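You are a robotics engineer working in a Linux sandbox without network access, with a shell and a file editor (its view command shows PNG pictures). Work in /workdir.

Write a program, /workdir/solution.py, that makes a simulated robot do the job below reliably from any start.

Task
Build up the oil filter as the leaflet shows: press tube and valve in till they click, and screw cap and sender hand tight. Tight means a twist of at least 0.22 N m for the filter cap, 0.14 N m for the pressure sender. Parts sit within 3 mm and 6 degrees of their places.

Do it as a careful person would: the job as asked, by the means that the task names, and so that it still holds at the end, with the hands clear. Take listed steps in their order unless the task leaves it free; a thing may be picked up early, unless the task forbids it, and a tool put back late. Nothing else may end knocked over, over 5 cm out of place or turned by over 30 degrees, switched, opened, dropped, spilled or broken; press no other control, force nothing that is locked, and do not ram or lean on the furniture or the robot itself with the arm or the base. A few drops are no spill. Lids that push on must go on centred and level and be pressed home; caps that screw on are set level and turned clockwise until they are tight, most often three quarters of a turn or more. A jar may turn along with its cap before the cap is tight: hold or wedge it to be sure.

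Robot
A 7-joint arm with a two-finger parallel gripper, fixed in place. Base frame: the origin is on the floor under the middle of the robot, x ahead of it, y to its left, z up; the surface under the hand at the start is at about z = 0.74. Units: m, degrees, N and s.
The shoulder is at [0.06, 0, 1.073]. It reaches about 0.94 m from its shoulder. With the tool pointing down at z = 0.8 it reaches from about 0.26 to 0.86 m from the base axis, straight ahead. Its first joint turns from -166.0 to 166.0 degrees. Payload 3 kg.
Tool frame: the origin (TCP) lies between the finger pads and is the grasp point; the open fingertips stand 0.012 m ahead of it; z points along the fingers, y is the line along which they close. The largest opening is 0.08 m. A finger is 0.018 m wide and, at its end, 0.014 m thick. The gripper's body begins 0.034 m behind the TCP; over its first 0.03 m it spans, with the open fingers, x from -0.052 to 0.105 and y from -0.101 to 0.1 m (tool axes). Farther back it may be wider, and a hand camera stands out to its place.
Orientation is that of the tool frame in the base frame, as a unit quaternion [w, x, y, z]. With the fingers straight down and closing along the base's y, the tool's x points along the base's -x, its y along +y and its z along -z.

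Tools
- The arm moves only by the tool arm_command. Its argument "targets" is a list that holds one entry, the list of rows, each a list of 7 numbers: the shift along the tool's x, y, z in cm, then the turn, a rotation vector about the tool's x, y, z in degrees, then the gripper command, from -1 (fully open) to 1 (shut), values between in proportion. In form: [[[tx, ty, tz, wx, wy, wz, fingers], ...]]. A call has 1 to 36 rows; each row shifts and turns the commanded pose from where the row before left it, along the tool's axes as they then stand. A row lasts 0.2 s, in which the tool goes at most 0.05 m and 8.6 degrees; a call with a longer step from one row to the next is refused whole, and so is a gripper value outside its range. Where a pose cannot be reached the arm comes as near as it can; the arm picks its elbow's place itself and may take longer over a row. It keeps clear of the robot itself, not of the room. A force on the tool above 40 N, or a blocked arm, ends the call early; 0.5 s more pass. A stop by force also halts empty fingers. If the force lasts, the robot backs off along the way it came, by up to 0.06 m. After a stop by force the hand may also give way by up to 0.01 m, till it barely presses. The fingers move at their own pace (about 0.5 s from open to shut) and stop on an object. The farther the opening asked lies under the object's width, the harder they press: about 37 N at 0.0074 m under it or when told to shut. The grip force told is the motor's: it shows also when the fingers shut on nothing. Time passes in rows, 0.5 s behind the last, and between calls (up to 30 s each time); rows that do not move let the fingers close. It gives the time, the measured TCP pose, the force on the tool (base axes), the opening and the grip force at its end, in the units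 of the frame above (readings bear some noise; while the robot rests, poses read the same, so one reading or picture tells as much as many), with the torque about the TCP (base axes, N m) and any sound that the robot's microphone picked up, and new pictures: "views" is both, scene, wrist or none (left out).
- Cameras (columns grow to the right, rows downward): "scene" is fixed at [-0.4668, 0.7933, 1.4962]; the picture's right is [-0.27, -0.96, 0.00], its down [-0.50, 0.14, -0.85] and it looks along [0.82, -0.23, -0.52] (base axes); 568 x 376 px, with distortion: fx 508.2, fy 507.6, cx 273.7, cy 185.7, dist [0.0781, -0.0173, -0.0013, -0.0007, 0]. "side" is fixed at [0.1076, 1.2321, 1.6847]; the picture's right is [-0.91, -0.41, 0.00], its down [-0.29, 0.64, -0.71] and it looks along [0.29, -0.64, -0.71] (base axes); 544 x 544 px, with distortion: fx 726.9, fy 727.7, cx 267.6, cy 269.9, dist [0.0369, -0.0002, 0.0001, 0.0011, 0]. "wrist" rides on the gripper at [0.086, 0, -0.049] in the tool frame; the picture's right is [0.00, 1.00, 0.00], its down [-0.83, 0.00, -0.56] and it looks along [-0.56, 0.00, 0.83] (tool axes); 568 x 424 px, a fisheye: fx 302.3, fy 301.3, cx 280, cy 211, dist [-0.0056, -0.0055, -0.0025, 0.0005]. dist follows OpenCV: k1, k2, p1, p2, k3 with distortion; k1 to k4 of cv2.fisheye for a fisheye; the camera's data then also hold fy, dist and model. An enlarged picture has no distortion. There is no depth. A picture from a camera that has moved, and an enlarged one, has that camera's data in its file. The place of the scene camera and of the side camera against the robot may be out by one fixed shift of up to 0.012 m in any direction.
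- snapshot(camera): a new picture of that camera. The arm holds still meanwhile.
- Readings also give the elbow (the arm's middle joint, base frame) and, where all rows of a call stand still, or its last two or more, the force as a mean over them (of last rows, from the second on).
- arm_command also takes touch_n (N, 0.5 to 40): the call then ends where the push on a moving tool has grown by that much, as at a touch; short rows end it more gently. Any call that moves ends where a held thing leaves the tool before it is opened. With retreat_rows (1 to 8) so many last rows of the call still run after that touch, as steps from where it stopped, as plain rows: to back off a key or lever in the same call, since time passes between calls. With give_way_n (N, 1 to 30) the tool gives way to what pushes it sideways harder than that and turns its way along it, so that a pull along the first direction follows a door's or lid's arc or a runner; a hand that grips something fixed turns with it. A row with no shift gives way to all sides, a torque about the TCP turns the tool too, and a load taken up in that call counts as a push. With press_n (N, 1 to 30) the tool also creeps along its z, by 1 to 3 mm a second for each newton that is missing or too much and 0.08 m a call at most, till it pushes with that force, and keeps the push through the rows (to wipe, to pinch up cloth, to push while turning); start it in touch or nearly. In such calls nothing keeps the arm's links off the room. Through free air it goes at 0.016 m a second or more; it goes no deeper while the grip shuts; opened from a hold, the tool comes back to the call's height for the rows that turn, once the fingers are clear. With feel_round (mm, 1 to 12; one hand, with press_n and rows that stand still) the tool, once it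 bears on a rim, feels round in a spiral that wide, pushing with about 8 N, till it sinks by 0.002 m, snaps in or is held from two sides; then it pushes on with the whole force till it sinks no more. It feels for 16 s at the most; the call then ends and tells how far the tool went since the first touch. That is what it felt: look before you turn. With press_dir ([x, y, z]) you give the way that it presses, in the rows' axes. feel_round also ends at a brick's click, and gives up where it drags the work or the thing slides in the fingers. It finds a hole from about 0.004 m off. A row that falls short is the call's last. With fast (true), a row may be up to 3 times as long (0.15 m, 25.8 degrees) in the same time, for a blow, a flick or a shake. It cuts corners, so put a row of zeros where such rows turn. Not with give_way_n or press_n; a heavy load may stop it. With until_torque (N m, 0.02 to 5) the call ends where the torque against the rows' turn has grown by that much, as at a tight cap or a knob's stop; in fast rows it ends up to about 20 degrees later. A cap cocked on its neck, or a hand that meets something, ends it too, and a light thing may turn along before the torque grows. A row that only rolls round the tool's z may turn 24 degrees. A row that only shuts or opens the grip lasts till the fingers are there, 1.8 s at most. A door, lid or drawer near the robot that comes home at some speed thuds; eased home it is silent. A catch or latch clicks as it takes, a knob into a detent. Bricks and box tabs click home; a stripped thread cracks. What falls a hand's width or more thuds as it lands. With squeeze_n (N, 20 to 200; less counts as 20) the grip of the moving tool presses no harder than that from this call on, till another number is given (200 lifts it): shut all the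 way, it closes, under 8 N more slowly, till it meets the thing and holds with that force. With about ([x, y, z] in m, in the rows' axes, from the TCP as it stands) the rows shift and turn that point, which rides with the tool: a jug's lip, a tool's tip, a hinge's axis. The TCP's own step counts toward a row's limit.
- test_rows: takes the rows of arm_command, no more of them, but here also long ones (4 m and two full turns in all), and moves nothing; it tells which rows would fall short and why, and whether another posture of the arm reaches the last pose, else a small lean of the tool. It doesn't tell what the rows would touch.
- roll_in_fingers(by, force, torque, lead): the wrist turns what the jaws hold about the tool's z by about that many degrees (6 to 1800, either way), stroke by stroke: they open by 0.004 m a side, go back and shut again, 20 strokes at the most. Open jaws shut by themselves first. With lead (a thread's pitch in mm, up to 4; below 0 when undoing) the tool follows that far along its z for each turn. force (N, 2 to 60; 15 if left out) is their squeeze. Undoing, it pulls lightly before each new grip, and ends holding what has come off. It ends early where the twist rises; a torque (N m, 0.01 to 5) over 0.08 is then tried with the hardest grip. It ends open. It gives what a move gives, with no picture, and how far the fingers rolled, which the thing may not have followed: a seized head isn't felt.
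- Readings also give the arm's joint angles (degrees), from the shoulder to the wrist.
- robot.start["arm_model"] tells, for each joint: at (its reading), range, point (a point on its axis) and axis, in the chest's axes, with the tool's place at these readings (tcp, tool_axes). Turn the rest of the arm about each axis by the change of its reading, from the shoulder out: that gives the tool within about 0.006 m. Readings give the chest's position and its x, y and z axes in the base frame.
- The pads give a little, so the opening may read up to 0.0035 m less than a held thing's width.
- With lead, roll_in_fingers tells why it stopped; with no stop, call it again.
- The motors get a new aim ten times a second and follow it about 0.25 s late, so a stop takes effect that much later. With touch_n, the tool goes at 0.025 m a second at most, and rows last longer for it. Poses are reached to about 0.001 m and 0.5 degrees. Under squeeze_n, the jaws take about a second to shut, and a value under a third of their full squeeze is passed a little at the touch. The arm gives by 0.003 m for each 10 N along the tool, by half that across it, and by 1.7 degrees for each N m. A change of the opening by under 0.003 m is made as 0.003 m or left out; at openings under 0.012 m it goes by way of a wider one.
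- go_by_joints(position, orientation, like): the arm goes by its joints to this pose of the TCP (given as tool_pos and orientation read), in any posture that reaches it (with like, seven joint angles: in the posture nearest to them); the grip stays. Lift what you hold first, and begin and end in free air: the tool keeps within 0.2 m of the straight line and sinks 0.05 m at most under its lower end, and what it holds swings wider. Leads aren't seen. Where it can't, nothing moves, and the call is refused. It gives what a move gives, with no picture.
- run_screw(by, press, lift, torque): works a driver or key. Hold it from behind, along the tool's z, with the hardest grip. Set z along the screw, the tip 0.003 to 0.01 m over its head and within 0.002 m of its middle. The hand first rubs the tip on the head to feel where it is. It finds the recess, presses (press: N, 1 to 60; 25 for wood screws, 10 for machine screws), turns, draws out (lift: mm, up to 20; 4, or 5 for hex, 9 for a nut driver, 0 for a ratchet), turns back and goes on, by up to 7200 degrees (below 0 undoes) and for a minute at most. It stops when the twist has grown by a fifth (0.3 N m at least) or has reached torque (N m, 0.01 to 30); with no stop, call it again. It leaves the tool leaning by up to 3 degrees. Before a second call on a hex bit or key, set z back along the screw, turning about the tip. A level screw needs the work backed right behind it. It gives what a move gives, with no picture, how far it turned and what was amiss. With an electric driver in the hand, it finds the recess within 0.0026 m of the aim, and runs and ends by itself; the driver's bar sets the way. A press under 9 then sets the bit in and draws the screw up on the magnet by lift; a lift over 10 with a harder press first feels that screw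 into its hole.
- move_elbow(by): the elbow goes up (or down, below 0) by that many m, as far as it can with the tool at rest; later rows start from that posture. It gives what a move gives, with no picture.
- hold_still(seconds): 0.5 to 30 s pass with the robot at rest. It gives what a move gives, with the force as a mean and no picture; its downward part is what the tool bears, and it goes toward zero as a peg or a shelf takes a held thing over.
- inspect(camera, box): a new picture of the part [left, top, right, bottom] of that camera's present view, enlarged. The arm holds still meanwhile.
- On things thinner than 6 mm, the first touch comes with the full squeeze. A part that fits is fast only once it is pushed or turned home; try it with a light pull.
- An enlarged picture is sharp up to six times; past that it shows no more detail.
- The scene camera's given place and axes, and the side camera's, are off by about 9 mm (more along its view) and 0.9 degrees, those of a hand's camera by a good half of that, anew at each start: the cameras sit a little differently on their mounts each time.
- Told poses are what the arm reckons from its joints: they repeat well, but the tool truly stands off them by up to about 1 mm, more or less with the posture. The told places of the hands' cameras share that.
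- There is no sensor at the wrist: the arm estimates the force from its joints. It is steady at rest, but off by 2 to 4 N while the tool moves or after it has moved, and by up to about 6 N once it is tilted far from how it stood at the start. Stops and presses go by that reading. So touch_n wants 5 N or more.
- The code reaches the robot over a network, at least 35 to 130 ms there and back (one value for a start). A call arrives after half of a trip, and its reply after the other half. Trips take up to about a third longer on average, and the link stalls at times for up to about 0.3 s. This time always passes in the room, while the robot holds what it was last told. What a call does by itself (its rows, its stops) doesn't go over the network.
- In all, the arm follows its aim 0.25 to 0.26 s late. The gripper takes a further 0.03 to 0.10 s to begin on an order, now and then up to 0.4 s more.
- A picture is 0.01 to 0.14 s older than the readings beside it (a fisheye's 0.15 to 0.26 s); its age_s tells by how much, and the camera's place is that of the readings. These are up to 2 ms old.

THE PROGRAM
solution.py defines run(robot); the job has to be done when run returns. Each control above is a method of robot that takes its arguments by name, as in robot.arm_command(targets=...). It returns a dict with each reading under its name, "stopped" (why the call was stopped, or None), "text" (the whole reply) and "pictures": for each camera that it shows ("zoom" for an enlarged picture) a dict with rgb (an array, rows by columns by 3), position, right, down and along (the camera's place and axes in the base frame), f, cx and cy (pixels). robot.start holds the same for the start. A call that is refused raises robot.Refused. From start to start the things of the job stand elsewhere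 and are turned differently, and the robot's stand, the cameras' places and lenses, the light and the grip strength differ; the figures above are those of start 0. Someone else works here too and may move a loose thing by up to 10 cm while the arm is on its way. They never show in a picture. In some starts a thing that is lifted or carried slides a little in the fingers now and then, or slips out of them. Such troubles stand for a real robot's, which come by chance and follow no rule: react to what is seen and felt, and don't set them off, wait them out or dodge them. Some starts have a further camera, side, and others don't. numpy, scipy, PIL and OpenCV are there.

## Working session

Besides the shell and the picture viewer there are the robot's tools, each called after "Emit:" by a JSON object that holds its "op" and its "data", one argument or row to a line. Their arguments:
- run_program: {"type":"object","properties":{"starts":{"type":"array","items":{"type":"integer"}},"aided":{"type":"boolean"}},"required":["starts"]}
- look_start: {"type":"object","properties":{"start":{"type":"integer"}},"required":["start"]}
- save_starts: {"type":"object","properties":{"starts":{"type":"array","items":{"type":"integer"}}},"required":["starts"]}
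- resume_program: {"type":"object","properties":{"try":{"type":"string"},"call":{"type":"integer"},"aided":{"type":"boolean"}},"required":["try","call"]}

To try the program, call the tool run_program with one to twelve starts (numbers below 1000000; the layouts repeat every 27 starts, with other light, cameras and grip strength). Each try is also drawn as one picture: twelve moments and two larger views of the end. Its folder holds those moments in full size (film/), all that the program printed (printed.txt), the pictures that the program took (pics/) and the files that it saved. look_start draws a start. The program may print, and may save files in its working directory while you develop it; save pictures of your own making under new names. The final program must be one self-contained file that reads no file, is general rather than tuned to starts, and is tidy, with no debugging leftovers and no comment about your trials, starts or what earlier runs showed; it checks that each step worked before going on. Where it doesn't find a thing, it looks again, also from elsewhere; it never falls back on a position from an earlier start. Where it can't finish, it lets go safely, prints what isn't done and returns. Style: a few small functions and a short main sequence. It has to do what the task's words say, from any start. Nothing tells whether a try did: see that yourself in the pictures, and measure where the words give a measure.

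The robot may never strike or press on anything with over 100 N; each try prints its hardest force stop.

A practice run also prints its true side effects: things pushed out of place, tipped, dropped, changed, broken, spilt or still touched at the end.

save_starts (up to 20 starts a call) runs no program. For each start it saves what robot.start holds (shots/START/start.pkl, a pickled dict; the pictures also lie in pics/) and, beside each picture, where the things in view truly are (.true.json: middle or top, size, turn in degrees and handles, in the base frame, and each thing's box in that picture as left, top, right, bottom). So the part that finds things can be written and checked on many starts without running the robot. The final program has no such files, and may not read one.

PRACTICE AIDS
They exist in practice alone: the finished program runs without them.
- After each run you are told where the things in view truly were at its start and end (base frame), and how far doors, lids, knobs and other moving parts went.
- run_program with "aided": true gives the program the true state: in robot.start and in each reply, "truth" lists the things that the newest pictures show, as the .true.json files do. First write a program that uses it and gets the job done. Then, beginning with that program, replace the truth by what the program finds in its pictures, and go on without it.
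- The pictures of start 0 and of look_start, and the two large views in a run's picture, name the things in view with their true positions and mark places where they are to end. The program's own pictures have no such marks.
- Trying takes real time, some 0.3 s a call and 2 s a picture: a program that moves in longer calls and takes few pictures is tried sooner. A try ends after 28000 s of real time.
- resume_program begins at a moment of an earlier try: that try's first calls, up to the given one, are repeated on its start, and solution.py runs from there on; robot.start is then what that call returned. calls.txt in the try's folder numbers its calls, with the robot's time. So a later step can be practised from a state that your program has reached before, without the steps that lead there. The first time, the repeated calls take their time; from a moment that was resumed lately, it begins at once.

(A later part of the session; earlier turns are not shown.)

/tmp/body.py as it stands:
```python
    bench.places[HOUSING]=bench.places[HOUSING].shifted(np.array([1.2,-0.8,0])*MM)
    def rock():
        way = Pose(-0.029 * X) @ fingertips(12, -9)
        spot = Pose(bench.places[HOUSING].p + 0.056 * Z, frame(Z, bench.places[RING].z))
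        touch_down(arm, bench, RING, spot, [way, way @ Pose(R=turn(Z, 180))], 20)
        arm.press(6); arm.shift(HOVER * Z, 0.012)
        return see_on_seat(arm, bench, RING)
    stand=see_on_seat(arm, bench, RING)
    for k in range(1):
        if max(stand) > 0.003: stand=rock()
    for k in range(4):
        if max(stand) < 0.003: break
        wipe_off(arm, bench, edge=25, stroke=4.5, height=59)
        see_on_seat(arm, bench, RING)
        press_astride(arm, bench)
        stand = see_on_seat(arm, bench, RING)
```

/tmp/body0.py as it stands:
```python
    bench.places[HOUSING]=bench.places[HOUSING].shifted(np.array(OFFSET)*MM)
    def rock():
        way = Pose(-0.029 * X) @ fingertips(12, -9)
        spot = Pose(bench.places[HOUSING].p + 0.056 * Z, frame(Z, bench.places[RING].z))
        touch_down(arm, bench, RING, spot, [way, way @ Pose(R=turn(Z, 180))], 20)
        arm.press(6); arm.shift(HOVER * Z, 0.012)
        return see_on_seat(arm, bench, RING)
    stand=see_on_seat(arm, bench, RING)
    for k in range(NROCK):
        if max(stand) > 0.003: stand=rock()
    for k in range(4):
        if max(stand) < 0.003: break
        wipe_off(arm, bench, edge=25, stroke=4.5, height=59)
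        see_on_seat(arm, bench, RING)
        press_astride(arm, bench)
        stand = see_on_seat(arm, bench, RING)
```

```bash
cd /workdir && ls && wc -l src/*.py && cat final.py && cat rk.sh && cat mk.sh
```

```text
bench_load.py
bl1.py
bl2.py
bl3.py
cal0.pkl
dbg.py
debug.txt
dev.py
devlib.py
dl.sh
e1.py
ed.py
errs.py
exp_common.py
exp_fmt.py
exp_run.sh
fakelog.py
final.py
g1.py
g2.py
g3.py
g3b.py
g4.py
k1.py
k2.py
k3.py
k4.py
lib0.py
mk.sh
mont.py
p1.py
p10.py
p11.py
p12.py
p13.py
p14.py
p15.py
p16.py
p17.py
p2.py
p3.py
p4.py
p5.py
p6.py
p7.py
p8.py
p9.py
pics
pics544
prof
q1.py
q2.py
q3.py
q4.py
q5.py
q6.py
resume.py
rk.sh
runs
sanity.py
shots
solution.py
solution_047.py
solution_049.py
solution_058.py
src
src_037
src_046
src_047
src_049
src_050
src_056
src_058
src_old
start0
summ.py
t1.py
u1.py
u2.py
u3.py
u4.py
u5.py
v
x1.py
x10.py
x11.py
x12.py
x13.py
x14.py
x15.py
x16.py
x17.py
x18.py
x19.py
x2.py
x20.py
x21.py
x22.py
x23.py
x24.py
x3.py
x4.py
x5.py
x6.py
x7.py
x8.py
x9.py
y1.py
y2.py
y3.py
y4.py
y5.py
y6.py
y7.py
z1.py
z2.py
z3.py
z4.py
z5.py
z6.py
z7.py
z8.py
z9.py
  157 src/a_base.py
  140 src/b_shapes.py
  119 src/c_models.py
  256 src/d_view.py
  113 src/f_arm.py
  169 src/g_move.py
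  250 src/h_find.py
  181 src/i_carry.py
  306 src/j_job.py
 1691 total
# builds the tidy solution.py from src
import glob,re,ast,sys
s=''.join(open(f).read() for f in sorted(glob.glob('src/[a-z]_*.py')))
s=re.sub(r'\n *if tight:\n *debug\(.*','',s)
s=re.sub(r'\n *debug\(.*','',s).replace('def main(robot)','def run(robot)')
open('solution.py','w').write(s)
t=ast.parse(s)
loads={n.id for n in ast.walk(t) if isinstance(n,ast.Name) and isinstance(n.ctx,ast.Load)}
attrs={n.attr for n in ast.walk(t) if isinstance(n,ast.Attribute) and isinstance(n.ctx,ast.Load)}
for n in ast.walk(t):
    if isinstance(n,(ast.FunctionDef,ast.ClassDef)) and n.name not in loads|attrs and not n.name.startswith('__'): print('unused def',n.name)
    if isinstance(n,ast.alias) and (n.asname or n.name) not in loads: print('unused import',n.name)
    if isinstance(n,ast.Attribute) and isinstance(n.ctx,ast.Store) and n.attr not in attrs: print('unused attr',n.attr)
    if isinstance(n,ast.FunctionDef):
        l={m.id for m in ast.walk(n) if isinstance(m,ast.Name) and isinstance(m.ctx,ast.Load)}
        st={m.id for m in ast.walk(n) if isinstance(m,ast.Name) and isinstance(m.ctx,ast.Store)}|{a.arg for a in n.args.args}
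        for v in st-l-{'_','self'}: print('unused var',n.name,v)
for n in t.body:
    if isinstance(n,ast.Assign):
        for m in ast.walk(n):
            if isinstance(m,ast.Name) and isinstance(m.ctx,ast.Store) and m.id not in loads: print('unused global',m.id)
import builtins
defined={n.id for n in ast.walk(t) if isinstance(n,ast.Name) and isinstance(n.ctx,ast.Store)}|{n.name for n in ast.walk(t) if isinstance(n,(ast.FunctionDef,ast.ClassDef,ast.ExceptHandler))}|{n.arg for n in ast.walk(t) if isinstance(n,ast.arg)}|{n.asname or n.name for n in ast.walk(t) if isinstance(n,ast.alias)}
print('undefined',loads-defined-set(dir(builtins)))
for i,l in enumerate(s.split('\n')):
    if len(l)>120: print(i+1,len(l),l.strip()[:70])
print(len(s.split('\n')),'lines')
sed "s/NROCK/$1/; s/OFFSET/$2/" /tmp/body0.py > /tmp/body.py; python resume.py 058_start544 0 3 0.08 /tmp/body.py
cat src/[a-z]_*.py dbg.py > solution.py
```

```bash
cd /workdir && cat src/j_job.py
```

```text
# ---------------------------------------------------------------- putting the parts in

CLICKING = (TUBE, VALVE)


def let_in(bench, part):
    """Where the part is let go."""
    return Pose(bench.seat(part).p * [1, 1, 0] + (bench.height + (part.mouth if part is RING else part.sits)) * Z)


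def load_height(arm, bench):
    return (arm.pose @ arm.held).p[2] - bench.height


def tool_for(arm, goal):
    """The nearest pose of the tool that has the load upright at the goal."""
    return Pose(goal, (arm.aim @ arm.held).aimed(Z).R) @ arm.held.inv


def line_up(arm, bench, give):
    """Brings the load over its seat, and down to just above where it goes in."""
    part, seat = arm.load, bench.seat(arm.load)
    tops = [(pose @ shape.outline)[:, 2].max() for shape, pose in bench.others(part)
            if np.linalg.norm((pose.p - seat.p)[:2]) < 0.01]
    low = bench.height + part.mouth + 5 * MM
    clear = max(tops + [low]) + 0.02
    travel(arm, bench, give.shifted((clear - (give @ arm.held).p[2]) * Z))
    for height in (clear, low, low):
        x, y, _ = seat.p + see_load(arm, bench)
        if comfort(arm, bench, tool_for(arm, let_in(bench, part).p), arm.width, bench.cloud(part), 0.04) < -0.2:
            raise Trouble("it has slid too far in the fingers")
        arm.line(tool_for(arm, (x, y, height)), 0.01, 3, touch_n=8)
        if arm.stopped and load_height(arm, bench) > part.mouth + 0.01:
            raise Trouble("it met something on its way")


def lower(arm, bench):
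    """Lowers the load till it bears, and feels for the hole if it may be on the rim."""
    part = arm.load
    arm.shift((part.seat[2] - 8 * MM - load_height(arm, bench)) * Z, 3 * MM, touch_n=7)
    debug("lowered", load_height(arm, bench) * 1000, arm.force, arm.open_catches)
    if load_height(arm, bench) > part.sits:
        arm.press(8, feel_round=4)
        debug("felt", load_height(arm, bench) * 1000, arm.force, arm.stopped, arm.pose.p)
    check_load(arm)
    if load_height(arm, bench) > part.sits + 3 * MM * ("sank" in str(arm.stopped)):
        raise Trouble("it did not go in")


def press_till_click(arm):
    """Presses down harder and harder, but no further once the hand skids aside."""
    start = arm.pose.p
    for force in (12, 18, 24, 30, None):
        if not arm.open_catches or np.linalg.norm((arm.pose.p - start)[:2]) > 2.5 * MM:
            break
        if force:
            arm.press(force)
        else:
            arm.shift(-0.02 * Z, 3 * MM)
        debug(" press", force, arm.force, arm.pose.p * 1000, arm.open_catches)


def drop_ring(arm, bench):
    """Lets the ring go just over the element, with the fingers clear of the valve, and sees that it falls."""
    outward = heading(bearing(arm.pose.p - bench.seat(RING).p))
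    arm.shift((RING.mouth - load_height(arm, bench)) * Z + 1.5 * MM * outward, 3 * MM)
    pose = arm.pose @ arm.held
    release(arm, 8 * MM)
    around = lattice([-3, -3, -3], [4, 4, 4], 3).reshape(-1, 3) * MM
    for _ in range(8):
        clings = likeness(RING, pose, around, [arm.look(pose.p, 0.07)], 300).max()
        debug("clings", clings)
        if clings < 0.3:
            return
        arm.follow([arm.aim.shifted(0.006 * Z), arm.aim] * 4)


def set_in(arm, bench, part):
    """Takes the part to its seat, presses it home if it is one that clicks, and lets go; whether it is fast."""
    ease, hold, take, give = plan(arm, bench, part, part.holds, let_in(bench, part))
    debug("plan", ease, take and (round(bearing(-take.R[:, 0])), round(angle_between(take.z, -Z)), round(bearing(-give.R[:, 0])), round(angle_between(give.z, -Z))))
    if not ease:
        raise NoWay("the hand cannot get at it")
    pick(arm, bench, part, hold, take)
    line_up(arm, bench, give)
    if part is RING:
        drop_ring(arm, bench)
    else:
        lower(arm, bench)
        if part in CLICKING:
            press_till_click(arm)
        release(arm, hold.opening + 0.012)
        debug("released", arm.force, (arm.pose.p - arm.aim.p) * 1000)
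    bench.places[part] = bench.seat(part)
    arm.shift(HOVER * Z, 0.012)
    return not arm.open_catches if part in CLICKING else part not in THREADS


def touch_down(arm, bench, part, spot, ways, most=180, opening=0):
    """Sets the fingertips on a spot of the part, in the easiest of these ways."""
    ease, tool = max((easiest(arm, bench, spot, way, opening, bench.cloud(part), most) for way in ways), key=first)
    debug("touch", ease)
    if not ease:
        raise NoWay("the hand cannot get at it")
    touch_with_fingertips(arm, bench, tool, opening)


def push_home(arm, bench, part):
    """Presses a part onto its seat with the tips of the shut fingers."""
    top = bench.places[part] @ (2 * part.middle)
    touch_down(arm, bench, part, Pose(top, frame(Z, top)), [fingertips()])
    if part in CLICKING:
        press_till_click(arm)
    else:
        arm.press(10)
    arm.shift(HOVER * Z, 0.012)
    return True


def wipe_off(arm, bench, edge, stroke, height):
    """Wipes the ring's high side outward off a rim and just below it: from this edge, by this stroke and at about
    this height (mm)."""
    way = Pose(-edge * MM * X) @ fingertips(12, -9)
    spot = Pose(bench.places[HOUSING].p + height * MM * Z, frame(Z, bench.places[RING].z))
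    touch_down(arm, bench, RING, spot, [way, way @ Pose(R=turn(Z, 180))], 20)
    debug("wipe", arm.pose.p * 1000, arm.force)
    arm.press(5, stroke * MM * heading(bearing(arm.pose.p - spot.p)))
    debug("wipe", arm.pose.p * 1000, arm.force)
    arm.shift(((spot @ way).p[2] - 8.5 * MM - arm.pose.p[2]) * Z, 2 * MM, touch_n=7)
    debug("wipe", arm.pose.p * 1000, arm.force)
    arm.shift(HOVER * Z, 0.012)


def press_astride(arm, bench):
    """Presses two opposite sides of the ring down, with the fingers astride of the housing's neck."""
    top = bench.seat(RING) @ (2 * RING.middle)
    touch_down(arm, bench, RING, Pose(top, frame(Z, top)), [fingertips(-71, -8.5)], opening=0.058)
    debug("astride", bearing(arm.pose.R[:, 1]), (arm.pose @ (np.array([-8.5, 0, 12.2]) * MM) - top) * 1000, arm.force, arm.width)
    arm.press(10)
    debug("astride", (arm.pose @ (np.array([-8.5, 0, 12.2]) * MM) - top) * 1000, arm.force, arm.width)
    arm.shift(HOVER * Z, 0.012)


def work_down(arm, bench, ring):
    """Frees a ring that hangs askew on the element; one on the housing's neck is levelled and pressed down."""
    if (bench.places[ring] @ ring.outline)[:, 2].max() > bench.height + 0.072:
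        wipe_off(arm, bench, edge=16.5, stroke=8.5, height=104)
    else:
        wipe_off(arm, bench, edge=25, stroke=4.5, height=59)
        with suppress(NoWay):
            press_astride(arm, bench)
    return True


# ---------------------------------------------------------------- screwing

# How a part is screwed: the hold and the opening round it, the pitch (m), and the twist to end with (N m).
Thread = namedtuple("Thread", "hold opening pitch twist")
THREADS = {CAP: Thread(Pose(0.067 * Z, hand_axes(0)), OPEN, 3 * MM, 0.55),
           SENDER: Thread(Pose(0.027 * Z, hand_axes(0, -40)), 0.04, 1.6 * MM, 0.45)}


def stroke_yaws(arm, bench, part):
    """The longest run of yaws, clockwise, through which the hand can turn the part."""
    thread, cloud, runs = THREADS[part], bench.cloud(part), [[]]
    yaws = range(360, 0, -8)
    tools = [bench.seat(part) @ Pose(R=turn(Z, yaw)) @ thread.hold for yaw in yaws]
    free = [comfort(arm, bench, tool, thread.opening, cloud, 0.02) > 0.5 for tool in tools]
    for yaw, fine in zip([*yaws] * 2, free * 2):
        runs = runs[:-1] + [runs[-1] + [yaw]] if fine else runs + [[]]
    run = max(runs, key=len)[:35]
    debug("stroke", run[:1], len(run), bearing(bench.places[HOUSING].R[:, 0]))
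    if len(run) < 8:
        raise NoWay("there is no room to turn it")
    return run


def tighten(arm, thread, idle):
    """Turns on by small steps; whether the twist grew enough, or the stalled part began to prise the fingers open."""
    narrowest = arm.width
    for _ in range(28):
        arm.line(Pose(arm.aim.p, turn(Z, -2) @ arm.aim.R), spin=1.01, rest=2)
        narrowest = min(narrowest, arm.width)
        debug("   creep", arm.torque[2] - idle, arm.width, arm.force)
        if arm.torque[2] - idle > thread.twist or arm.width > narrowest + 1.5 * MM:
            return True
    return False


def screw(arm, bench, part):
    """Turns the part down stroke by stroke; whether it came tight."""
    thread, seat, yaws = THREADS[part], bench.seat(part), stroke_yaws(arm, bench, part)
    height, sink = bench.places[part].p[2] - seat.p[2], thread.pitch * 8 / 360

    def tools(heights):
        return [seat @ Pose(max(z, 0) * Z, turn(Z, yaw)) @ thread.hold for yaw, z in zip(yaws, heights)]

    arm.grip(thread.opening)
    travel(arm, bench, tools([height + HOVER])[0])
    arm.line(tools([height])[0], 0.01, touch_n=8)
    if arm.stopped:
        raise Trouble("the hand met something")
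    stiff = tight = False
    for _ in range(int((height + 1.5 * thread.pitch) / sink / (len(yaws) - 1)) + 4):
        idle = arm.torque[2]
        arm.grip(0)
        if arm.width < thread.opening / 2:
            raise Trouble("the fingers did not close on it")
        if stiff:
            tight, stiff = tighten(arm, thread, idle), False
        else:
            arm.follow(tools(height - sink * np.arange(len(yaws))), until_torque=0.35)
            stiff = bool(arm.stopped)
        turned = int((yaws[0] - bearing(-arm.aim.R[:, 0]) + 12) % 360 - 12) // 8
        height -= sink * turned
        debug(" stroke", turned * 8, height * 1000, arm.width, arm.force, arm.torque[2], (arm.stopped or "")[:50])
        closed = arm.torque[2]
        arm.grip(thread.opening)
        if tight:
            debug(" twist", closed - arm.torque[2])
        tight = tight and closed - arm.torque[2] > 0.6 * thread.twist
        if tight:
            break
        arm.follow(tools([height] * (max(turned, 0) + 1))[::-1])
    arm.shift(HOVER * Z, 0.012)
    return tight


# ---------------------------------------------------------------- the job

ATTEMPTS, MOVES_ASIDE = 10, 14


def find(arm, bench, part):
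    """Finds the part, and moves aside what is hemmed in. If it is not seen, it is sought from more places."""
    loose, wider = PARTS[PARTS.index(part):], False
    while True:
        arm.grip(OPEN)
        found = survey(bench, loose, overview(arm, bench, wider), wider)
        if not measure(arm, bench, part, found.get(part, [])):
            if wider:
                raise NotSeen("the " + part.name)
            wider = True
        elif bench.moves < MOVES_ASIDE and make_room(arm, bench, found):
            bench.moves += 1
        else:
            return


def let_go(arm, bench):
    """Puts back what the hand carries, and lifts the hand clear."""
    if arm.load and arm.width > arm.hold.width / 2:
        with suppress(Trouble):
            arm.shift(HOVER * Z, 0.012)
            return put_down(arm, bench, bench.places[arm.load] @ arm.held.inv)
    release(arm, arm.width + 0.012)
    arm.shift(HOVER * Z, 0.012)


def next_step(part, stand):
    """What is to be done with a part that stands like this on its seat."""
    if stand and part is RING:
        return work_down
    if not stand or stand.aside > 5 * MM:
        return set_in
    return screw if part in THREADS else push_home


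def install(arm, bench, part):
    """Gets the part onto its seat and fast, looking at it after each attempt; whether that worked."""
    stand = bench.stands.get(part)
    arm.open_catches += part in CLICKING and not stand
    for _ in range(ATTEMPTS):
        debug("=====", part.name, next_step(part, stand).__name__, stand and np.array(stand) * 1000, "t", time.time() - T0)
        try:
            if not stand:
                find(arm, bench, part)
            fast = next_step(part, stand)(arm, bench, part)
        except Trouble as trouble:
            print(f"{part.name}: {trouble}")
            debug("TROUBLE", trouble, arm.stopped)
            let_go(arm, bench)
            fast = False
        with suppress(Trouble):
            stand = bench.stands[part] = see_on_seat(arm, bench, part)
            if fast and stand and max(stand) < 3 * MM:
                debug("done", np.array(stand) * 1000)
                return True
    return False


def main(robot):
    arm = Arm(robot)
    bench, left = Bench(arm), list(PARTS)
    try:
        find_housing(arm, bench)
        while left and install(arm, bench, left[0]):
            if left.pop(0) is RING and arm.open_catches:
                left.insert(0, VALVE)  # a catch has let go: press again before the cap covers it
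    except Trouble as trouble:
        print(trouble)
    if arm.open_catches:
        print("the tube or the valve has not been heard to click home")
    print("not done: " + ", ".join(part.name for part in left) if left else "the filter is built up")
```

```bash
cd /workdir && python final.py && cp solution.py solution_066.py && cp -r src src_066 && grep -n "debug\|truth\|open(" solution.py; sed -n 1,420p solution.py
```

```text
unused var edges eye
undefined set()
1654 lines
"""Builds up the oil filter in the leaflet's order: tube, element, valve, ring, cap, sender.

The things are modelled as simple shapes, which are sought by colour in the pictures of the hand's camera and then
fitted to their edges. Each part is taken, measured in the fingers, set in, made fast and looked at on its seat.
"""
import re
from collections import namedtuple
from contextlib import suppress
from functools import cached_property, lru_cache
from itertools import product
from operator import itemgetter

import cv2
import numpy as np
from scipy import ndimage
from scipy.optimize import least_squares
from scipy.spatial import ConvexHull
from scipy.spatial.transform import Rotation

MM = 0.001
X, Y, Z = np.eye(3)
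first = itemgetter(0)


class Trouble(Exception):
    """A step did not work out."""


class NoWay(Trouble):
    """The arm cannot get where it is wanted."""


class NotSeen(Trouble):
    def __init__(self, name):
        super().__init__(name + " was not found")


# ---------------------------------------------------------------- geometry

def unit(v):
    v = np.asarray(v, float)
    return v / np.linalg.norm(v, axis=-1, keepdims=True)


def turn(axis, degrees):
    return Rotation.from_rotvec(unit(axis) * np.radians(degrees)).as_matrix()


def heading(degrees):
    return np.array([np.cos(np.radians(degrees)), np.sin(np.radians(degrees)), 0.0])


def bearing(v):
    return float(np.degrees(np.arctan2(v[1], v[0])))


def frame(z, x):
    """The axes whose third is z and whose first is as near to x as can be."""
    z = unit(z)
    x = unit(x - z * (z @ x))
    return np.column_stack([x, np.cross(z, x), z])


class Pose:
    """A place p and axes R; pose @ pose chains them, pose @ points maps points."""

    def __init__(self, p=(0, 0, 0), R=np.eye(3)):
        self.p, self.R = np.array(p, float), np.array(R, float)

    def __matmul__(self, other):
        if isinstance(other, Pose):
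            return Pose(self.p + self.R @ other.p, self.R @ other.R)
        return np.asarray(other) @ self.R.T + self.p

    @property
    def inv(self):
        return Pose(-self.R.T @ self.p, self.R.T)

    @property
    def z(self):
        return self.R[:, 2]

    def shifted(self, by):
        return Pose(self.p + by, self.R)

    def nudged(self, step):
        """Shifted by step[:3] and turned about its own place by the rotation vector step[3:]."""
        return Pose(self.p + step[:3], Rotation.from_rotvec(step[3:]).as_matrix() @ self.R)

    def aimed(self, z):
        """Turned the shortest way till its third axis is z."""
        return Pose(self.p, Rotation.align_vectors([z], [self.z])[0].as_matrix() @ self.R)

    def step_to(self, other):
        return np.r_[other.p - self.p, Rotation.from_matrix(other.R @ self.R.T).as_rotvec()]


def hand_axes(yaw, tilt=0.0):
    """Fingers down with the camera facing along yaw, then tipped forward by tilt."""
    return turn(Z, yaw) @ turn(Y, -tilt) @ np.diag([-1.0, 1.0, -1.0])


# ---------------------------------------------------------------- kinematics

class Kinematics:
    def __init__(self, start):
        model, chest = start["arm_model"], np.array(start["chest position"])
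        self.zero = np.radians(model["at"])
        self.low, self.high = np.radians(model["range"]).T
        self.points, self.axes = np.array(model["point"]) + chest, unit(model["axis"])
        tool_axes = Rotation.from_matrix(np.array(model["tool_axes"]).T).as_matrix()
        self.tool = Pose(np.array(model["tcp"]) + chest, tool_axes)
        self.shoulder = self.points[1]

    def chain(self, q):
        """The tool's pose, and a point and the axis of each joint."""
        turns = Rotation.from_rotvec(self.axes * (q - self.zero)[:, None]).as_matrix()
        link, points, axes = Pose(), [], []
        for point, axis, R in zip(self.points, self.axes, turns):
            points.append(link @ point)
            axes.append(link.R @ axis)
            link = link @ Pose(point - R @ point, R)
        return link @ self.tool, np.array(points), np.array(axes)

    def margin(self, q):
        """Degrees left to the nearest joint limit."""
        return float(np.degrees(np.minimum(q - self.low, self.high - q).min()))

    def solve(self, goal, q, ease=True):
        """Joint angles near q that reach the goal, or None; ease lets them drift off their limits."""
        weights = np.r_[1, 1, 1, 0.3, 0.3, 0.3]
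        for i in range(60):
            tool, points, axes = self.chain(q)
            error = tool.step_to(goal) * weights
            if np.linalg.norm(error) < 2e-4 and (i > 14 or not ease):
                return q
            J = np.vstack([np.cross(axes, tool.p - points).T, axes.T]) * weights[:, None]
            inverse = J.T @ np.linalg.inv(J @ J.T + 1e-4 * np.eye(6))
            step = inverse @ error
            if ease and i < 14:
                push = np.maximum(0, self.low + 0.6 - q) - np.maximum(0, q - self.high + 0.6)
                push[[2, 4]] -= q[[2, 4]] * [0.25, 0.05]
                step += push - inverse @ (J @ push)
            q = np.clip(q + step * min(1, 0.4 / np.abs(step).max()), self.low, self.high)
        return None

    def posture(self, goal):
        """An elbow-up posture for the goal, or None."""
        wrist = goal.p - 0.2 * goal.z - self.shoulder
        if np.linalg.norm(wrist) > 0.8:
            return None
        q = np.radians([bearing(wrist), 15, 0, 115, 0, 50, 0])
        tool = self.chain(q)[0]
        offset = tool.R.T @ goal.aimed(tool.z).R[:, 0]
        middle = (self.low[6] + self.high[6]) / 2
        q[6] = (np.arctan2(offset[1], offset[0]) - middle + np.pi) % (2 * np.pi) - np.pi + middle
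        return self.solve(goal, np.clip(q, self.low, self.high))


# ---------------------------------------------------------------- shapes (given in mm, kept in m)

class Round:
    """A cone or cylinder about an upright axis. rims names the edges worth seeking:
    0 its foot, 1 its top, s its sides, b the mouth of its bore."""

    def __init__(self, z0, z1, r0, r1=None, bore=0.0, at=(0, 0), rims="", colour=None):
        self.z0, self.z1, self.r0, self.bore = z0 * MM, z1 * MM, r0 * MM, bore * MM
        self.r1 = self.r0 if r1 is None else r1 * MM
        self.at, self.rims, self.colour = np.array([*at, 0]) * MM, rims, colour
        self.outline = np.vstack([circle(self.at + self.z0 * Z, self.r0)[0], circle(self.at + self.z1 * Z, self.r1)[0]])

    def distance(self, P):
        """About how far the points lie outside (below 0: inside)."""
        r, z = np.hypot(P[..., 0] - self.at[0], P[..., 1] - self.at[1]), P[..., 2]
        side = r - np.interp(z, [self.z0, self.z1], [self.r0, self.r1])
        if self.bore:
            side = np.maximum(side, self.bore - r)
        return outside(side, np.maximum(self.z0 - z, z - self.z1))

    def edges(self, eye):
        """Points on the edges as seen from the eye, and the edges' directions there."""
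        circles = {"0": (self.r0, self.z0), "1": (self.r1, self.z1), "b": (self.bore, self.z1)}
        found = [circle(self.at + z * Z, r) for key, (r, z) in circles.items() if key in self.rims]
        to_eye = eye - self.at
        slope = (self.r1 - self.r0) / (self.z1 - self.z0)
        cosine = (self.r0 + slope * (to_eye[2] - self.z0)) / np.hypot(*to_eye[:2])
        if "s" in self.rims and abs(cosine) < 1:
            for sign in (-1, 1):
                out = heading(bearing(to_eye) + sign * np.degrees(np.arccos(cosine)))
                found.append(line(self.at + self.z0 * Z + self.r0 * out, self.at + self.z1 * Z + self.r1 * out))
        return found


class Prism:
    """An upright prism on convex corners that run anticlockwise."""

    def __init__(self, z0, z1, corners, rims="", colour=None):
        self.z0, self.z1, self.rims, self.colour = z0 * MM, z1 * MM, rims, colour
        self.corners = np.c_[np.array(corners) * MM, np.zeros(len(corners))]
        self.normals = unit(np.cross(np.roll(self.corners, -1, 0) - self.corners, Z))
        self.offsets = (self.normals * self.corners).sum(1, keepdims=True)
        self.outline = np.vstack([self.corners + self.z0 * Z, self.corners + self.z1 * Z])

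    def distance(self, P):
        side = (self.normals @ P.T - self.offsets).max(0)
        return outside(side, np.maximum(self.z0 - P[..., 2], P[..., 2] - self.z1))

    def edges(self, eye):
        found = []
        for a, b in zip(self.corners, np.roll(self.corners, -1, 0)):
            ends = {"0": (a + self.z0 * Z, b + self.z0 * Z), "1": (a + self.z1 * Z, b + self.z1 * Z),
                    "s": (a + self.z0 * Z, a + self.z1 * Z)}
            found += [line(*ends[key]) for key in self.rims]
        return found


class Hoop:
    """A level ring of round cord that lies on z = 0."""

    def __init__(self, radius, cord, colour):
        self.radius, self.cord, self.colour = radius * MM, cord * MM, colour
        self.outline = Round(0, 2 * cord, radius + cord).outline

    def distance(self, P):
        return np.hypot(np.hypot(P[..., 0], P[..., 1]) - self.radius, P[..., 2] - self.cord) - self.cord

    def edges(self, eye):
        P, T = circle(self.cord * Z, self.radius)
        return [(P + side * self.cord * unit(np.cross(T, eye - P)), T) for side in (-1, 1)]


def outside(side, end):
    return np.hypot(np.maximum(side, 0), np.maximum(end, 0)) + np.minimum(np.maximum(side, end), 0)


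def block(x0, x1, y0, y1, z0, z1, **look):
    return Prism(z0, z1, [(x0, y0), (x1, y0), (x1, y1), (x0, y1)], **look)


def hexagon(z0, z1, across_flats, **look):
    return Prism(z0, z1, [heading(30 + 60 * k)[:2] * across_flats / np.sqrt(3) for k in range(6)], **look)


def circle(centre, radius):
    a = np.linspace(0, 2 * np.pi, int(np.clip(radius / MM * 4, 24, 90)), endpoint=False)
    cos, sin = np.cos(a), np.sin(a)
    return centre + radius * np.array([cos, sin, 0 * a]).T, np.array([-sin, cos, 0 * a]).T


def line(a, b):
    count = int(np.clip(np.linalg.norm(b - a) / (1.5 * MM), 1, 40))
    share = (np.arange(count)[:, None] + 0.5) / count
    return a + share * (b - a), np.tile(unit(b - a), (count, 1))


def lattice(low, high, step):
    return np.stack(np.meshgrid(*[np.arange(a, b, step) for a, b in zip(low, high)], indexing="ij"), -1)


class Shape:
    """A thing made of such pieces."""

    def __init__(self, *pieces):
        self.pieces = pieces
        self.outline = np.vstack([piece.outline for piece in pieces])
        self.middle = (self.outline.min(0) + self.outline.max(0)) / 2
        self.radius = np.linalg.norm(self.outline - self.middle, axis=1).max()

    def distance(self, P):
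        return np.min([piece.distance(P) for piece in self.pieces], axis=0)

    def trace(self, P, rays, steps=16):
        """Follows the rays from the points: where each comes nearest to the shape, and how near."""
        nearest, gap = P, np.full(len(P), np.inf)
        for _ in range(steps):
            d = self.distance(P)
            nearest, gap = np.where(((d < gap) & (gap > 0))[:, None], P, nearest), np.minimum(d, gap)
            P = P + rays * (np.maximum(d, 0) + 0.5 * MM)[:, None]
        return nearest, gap

    def hides(self, P, eye):
        rays = unit(eye - P)
        hidden = np.linalg.norm(np.cross(self.middle - P, rays), axis=1) < self.radius
        if hidden.any():
            hidden[hidden] = self.trace(P[hidden] + 0.8 * MM * rays[hidden], rays[hidden])[1] < -0.05 * MM
        return hidden

    @cached_property
    def skin(self):
        """Points all over the surface."""
        step = max(3 * MM, self.radius / 25)
        P = lattice(self.outline.min(0) - step / 2, self.outline.max(0) + step, step).reshape(-1, 3)
        P = P[np.abs(self.distance(P)) < 0.6 * step]
        for _ in range(2):
            slope = np.column_stack([self.distance(P + e) - self.distance(P - e) for e in np.eye(3) * 1e-4])
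            P = P - unit(slope + 1e-12) * self.distance(P)[:, None]
        return np.vstack([P, self.outline])


# ---------------------------------------------------------------- the things of the job

OPEN = 0.08


class Hold(Pose):
    """The tool's pose on a part, with the part's width between the pads and the opening to come with."""

    def __init__(self, part, pose):
        super().__init__(pose.p, pose.R)
        across = pose.inv @ part.skin - 2 * MM * Z
        self.width = np.ptp(across[(np.abs(across) < [9 * MM, OPEN / 2, 10 * MM]).all(1), 1])
        self.opening = min(OPEN, 1.1 * self.width + 7 * MM)


class Part(Shape):
    """A loose part, with its origin at its lower end. Lengths are given in mm and kept in m.

    rests: the ways it may lie, as the height of its middle and the tilt of its axis, on its side first;
    holds: the ways to hold it for putting it in, as the grip's height on it, the hand's tilt and the grip's x and y;
    seat: where it belongs, as x and z on the housing;
    mouth: how high its lower end is where it begins to go on or in, and sits: how high at the most once it has.
    """

    def __init__(self, name, pieces, rests, holds, seat, mouth, sits, squeeze=200):
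        super().__init__(*pieces)
        self.name, self.squeeze = name, squeeze
        self.rests = [Pose(height * MM * Z, turn(Y, tilt)) @ Pose(-self.middle) for height, tilt in rests]
        self.holds = [Hold(self, Pose(np.array([x, y, z]) * MM, hand_axes(0, tilt))) for z, tilt, x, y in holds]
        self.seat, self.mouth, self.sits = np.array([seat[0], 0, seat[1]]) * MM, mouth * MM, sits * MM
        self.spins = range(0, 60, 10) if any(isinstance(piece, Prism) for piece in pieces) else [0]

    def leaning(self, tilt):
        """Its pose with its axis at this tilt, its middle over the origin and its lowest point at z = 0."""
        pose = Pose(R=turn(Y, tilt)) @ Pose(-self.middle)
        return pose.shifted(-(pose @ self.outline)[:, 2].min() * Z)

    @cached_property
    def spare_holds(self):
        """Holds across it or from end to end that serve only to move it aside."""
        tilts = sorted(np.arange(-180, 1, 22.5), key=lambda tilt: abs(tilt + 90))
        grips = [Pose(self.middle * share, hand_axes(0, tilt) @ turn(Z, side))
                 for share, tilt, side in product((1.4, 1), tilts, (0, 180))]
        if 2 * self.middle[2] < OPEN - 0.012:
            grips += [Pose(self.middle, hand_axes(0, -90) @ turn(Z, side)) for side in (90, -90)]
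        poses = [grip @ Pose(-back * MM * Z) for back in (5, 8.5) for grip in grips]
        return [Hold(self, pose) for pose in poses if PALM.distance(pose.inv @ self.skin).min() > 2 * MM]


HOUSING = Shape(block(-61.5, 115, -54.6, 54.6, 0, 6, rims="1", colour="navy"),
                Round(6, 40, 38, bore=25, rims="1", colour="grey"),
                Round(40, 52.3, 27.3, bore=25, rims="1", colour="grey"),
                Round(52.3, 54, 27.3, 26.2, bore=25, rims="b", colour="grey"),
                Round(6, 34, 25, bore=6.6, rims="b", colour="grey"),
                Round(6, 33.7, 15, bore=5.2, at=(80, 0), rims="1b", colour="grey"),
                block(36, 68, -9, 9, 6, 27, colour="grey"),
                *[Round(6, 28, 3.5, at=42 * heading(rib)[:2], colour="grey") for rib in (-110, -50, 50, 110, 180)],
                *[Round(6, 12, 6, at=bolt, colour="grey") for bolt in product((-50, 104.5), (-43.5, 43.5))])
BOARD = Shape(block(-40, 118, -45, 45, 0, 16, rims="01s"),
              block(-30, 30, 16.2, 21.6, 16, 24, rims="1"), block(-30, 30, -21.6, -16.2, 16, 24, rims="1"),
              Round(15.9, 16.01, 5.3, at=(58, 0), rims="1"), Round(15.9, 16.01, 4.7, at=(98, -24), rims="1"))
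TUBE = Part("centre tube",
            [Round(0, 10, 5.5, rims="0s", colour="cream"), Round(10, 72.5, 8.9, bore=4.5, rims="0sb", colour="cream"),
             Round(72.5, 74, 9, 7.7, bore=5.7, rims="1", colour="cream")],
            rests=[(9, 90), (42.5, 0)],
            holds=[(54, 0, 0, 0), (56, 20, 0, 0), (56, -20, 0, 0), (58, 35, 0, 0), (52, -75, 7.5, 0), (54, -55, 8, 0)],
            seat=(0, 26), mouth=34, sits=32)
ELEMENT = Part("filter element",
               [Round(0, 3, 22.8, bore=10, rims="0", colour="black"),
                Round(3, 59, 22.4, bore=10, rims="s", colour="amber"),
                Round(59, 62, 22.8, bore=10.5, rims="01s", colour="black")],
               rests=[(22.8, 90), (31, 0)],
               holds=[(54, 0, 0, 0), (54, 20, 0, 0), (54, -20, 0, 0), (54, 35, 0, 0), (42, -70, 2, 0), (48, -50, 3, 0)],
               seat=(0, 36), mouth=100, sits=39, squeeze=20)
VALVE = Part("bypass valve",
             [Round(0, 1, 3.2, 4.1, rims="0", colour="amber"), Round(1, 9.1, 4.1, rims="0s", colour="amber"),
              Round(9.1, 11, 10.9, rims="01s", colour="amber"), Round(11, 18.9, 10.2, colour="cream"),
              Round(18.9, 21.1, 10.6, rims="0s", colour="amber"),
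              Round(21.1, 21.5, 10.6, 10.2, rims="1", colour="amber")],
             rests=[(10.9, 90), (10.75, 0), (9.4, 50), (10.75, 180)],
             holds=[(22, 0, 0, 0), (24, 20, 0, 0), (24, -20, 0, 0), (24, 35, 0, 0), (23, -40, 3, 0), (21, -75, 6, 0),
                    (22.5, -55, 5, 0), (23, -55, 7, 0), (25, 0, 0, 0)],
             seat=(0, 91), mouth=100, sits=95.3)
RING = Part("sealing ring", [Hoop(30, 2, colour="green")],
            rests=[(2, 0), (26, 0)],
            holds=[(height, tilt, 0, y) for height, tilt in ((11, 0), (12, 20), (12.8, 0)) for y in (30, -30)],
            seat=(0, 40), mouth=102, sits=42, squeeze=20)
RING.spare_holds = [Hold(RING, Pose(np.array([0, y, 2]) * MM, hand_axes(0, tilt)) @ Pose(-7 * MM * Z))
                    for tilt in (-20, -40, -60, -80) for y in (30, -30)]
CAP = Part("filter cap",
           [Round(0, 8.5, 33.2, bore=28, rims="01s", colour="black"),
            Round(8.5, 66, 32.3, bore=28, rims="s", colour="black"), Round(66, 72, 32.3, 30.5, colour="black"),
            Round(72, 77, 30.5, 25.8, rims="1", colour="black"), hexagon(77, 93, 27, rims="01s", colour="black")],
           rests=[(33, 90), (46.5, 0)],
           holds=[(66, 0, 0, 0), (50, -70, 6, 0), (44, -85, 5, 0), (58, -55, 6, 0), (62, -40, 5, 0)],
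           seat=(0, 45), mouth=54, sits=56)
SENDER = Part("pressure sender",
              [Round(0, 9.2, 4.4, rims="s", colour="amber"), hexagon(9.2, 20.2, 24, rims="01s", colour="amber"),
               Round(20.2, 25.2, 10.3, rims="1s", colour="amber"), Round(25.2, 41.6, 9.45, rims="s", colour="blue"),
               Round(41.6, 43, 9.45, 8, rims="1", colour="blue"),
               Round(43, 49, 6.45, bore=4.3, rims="1sb", colour="blue")],
              rests=[(11, 96), (24.5, 0)],
              holds=[(37.5, -78, 7.5, 0), (39.5, -65, 8.5, 0), (36.5, -86, 7, 0), (41, -35, 0, 0)],
              seat=(80, 25), mouth=33.7, sits=32.8)
PARTS = [TUBE, ELEMENT, VALVE, RING, CAP, SENDER]

PALM = Shape(block(-19, 19, -101, 101, -45, -34), block(-24, 24, -101, 101, -60, -45),
             block(-32, 32, -101, 101, -105, -60), block(-52, -19, -15, 15, -82, -45),
             block(74, 114, -14, 14, -82, -41), block(30, 55, -8, 8, -105, -75), block(55, 80, -8, 8, -92, -60),
             block(-27, 27, -88, 0, -140, -108), Round(-270, -105, 48))


@lru_cache(maxsize=None)
def fingers(opening):
    half = opening / 2 / MM
    return Shape(*[block(-9, 9, *sorted([side * (half + a), side * (half + b)]), z0, z1)
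                   for side in (-1, 1) for a, b, z0, z1 in ((0, 14, -8, 12), (3, 20, -17, -8), (8, 28, -36, -17))])


# ---------------------------------------------------------------- pictures
```

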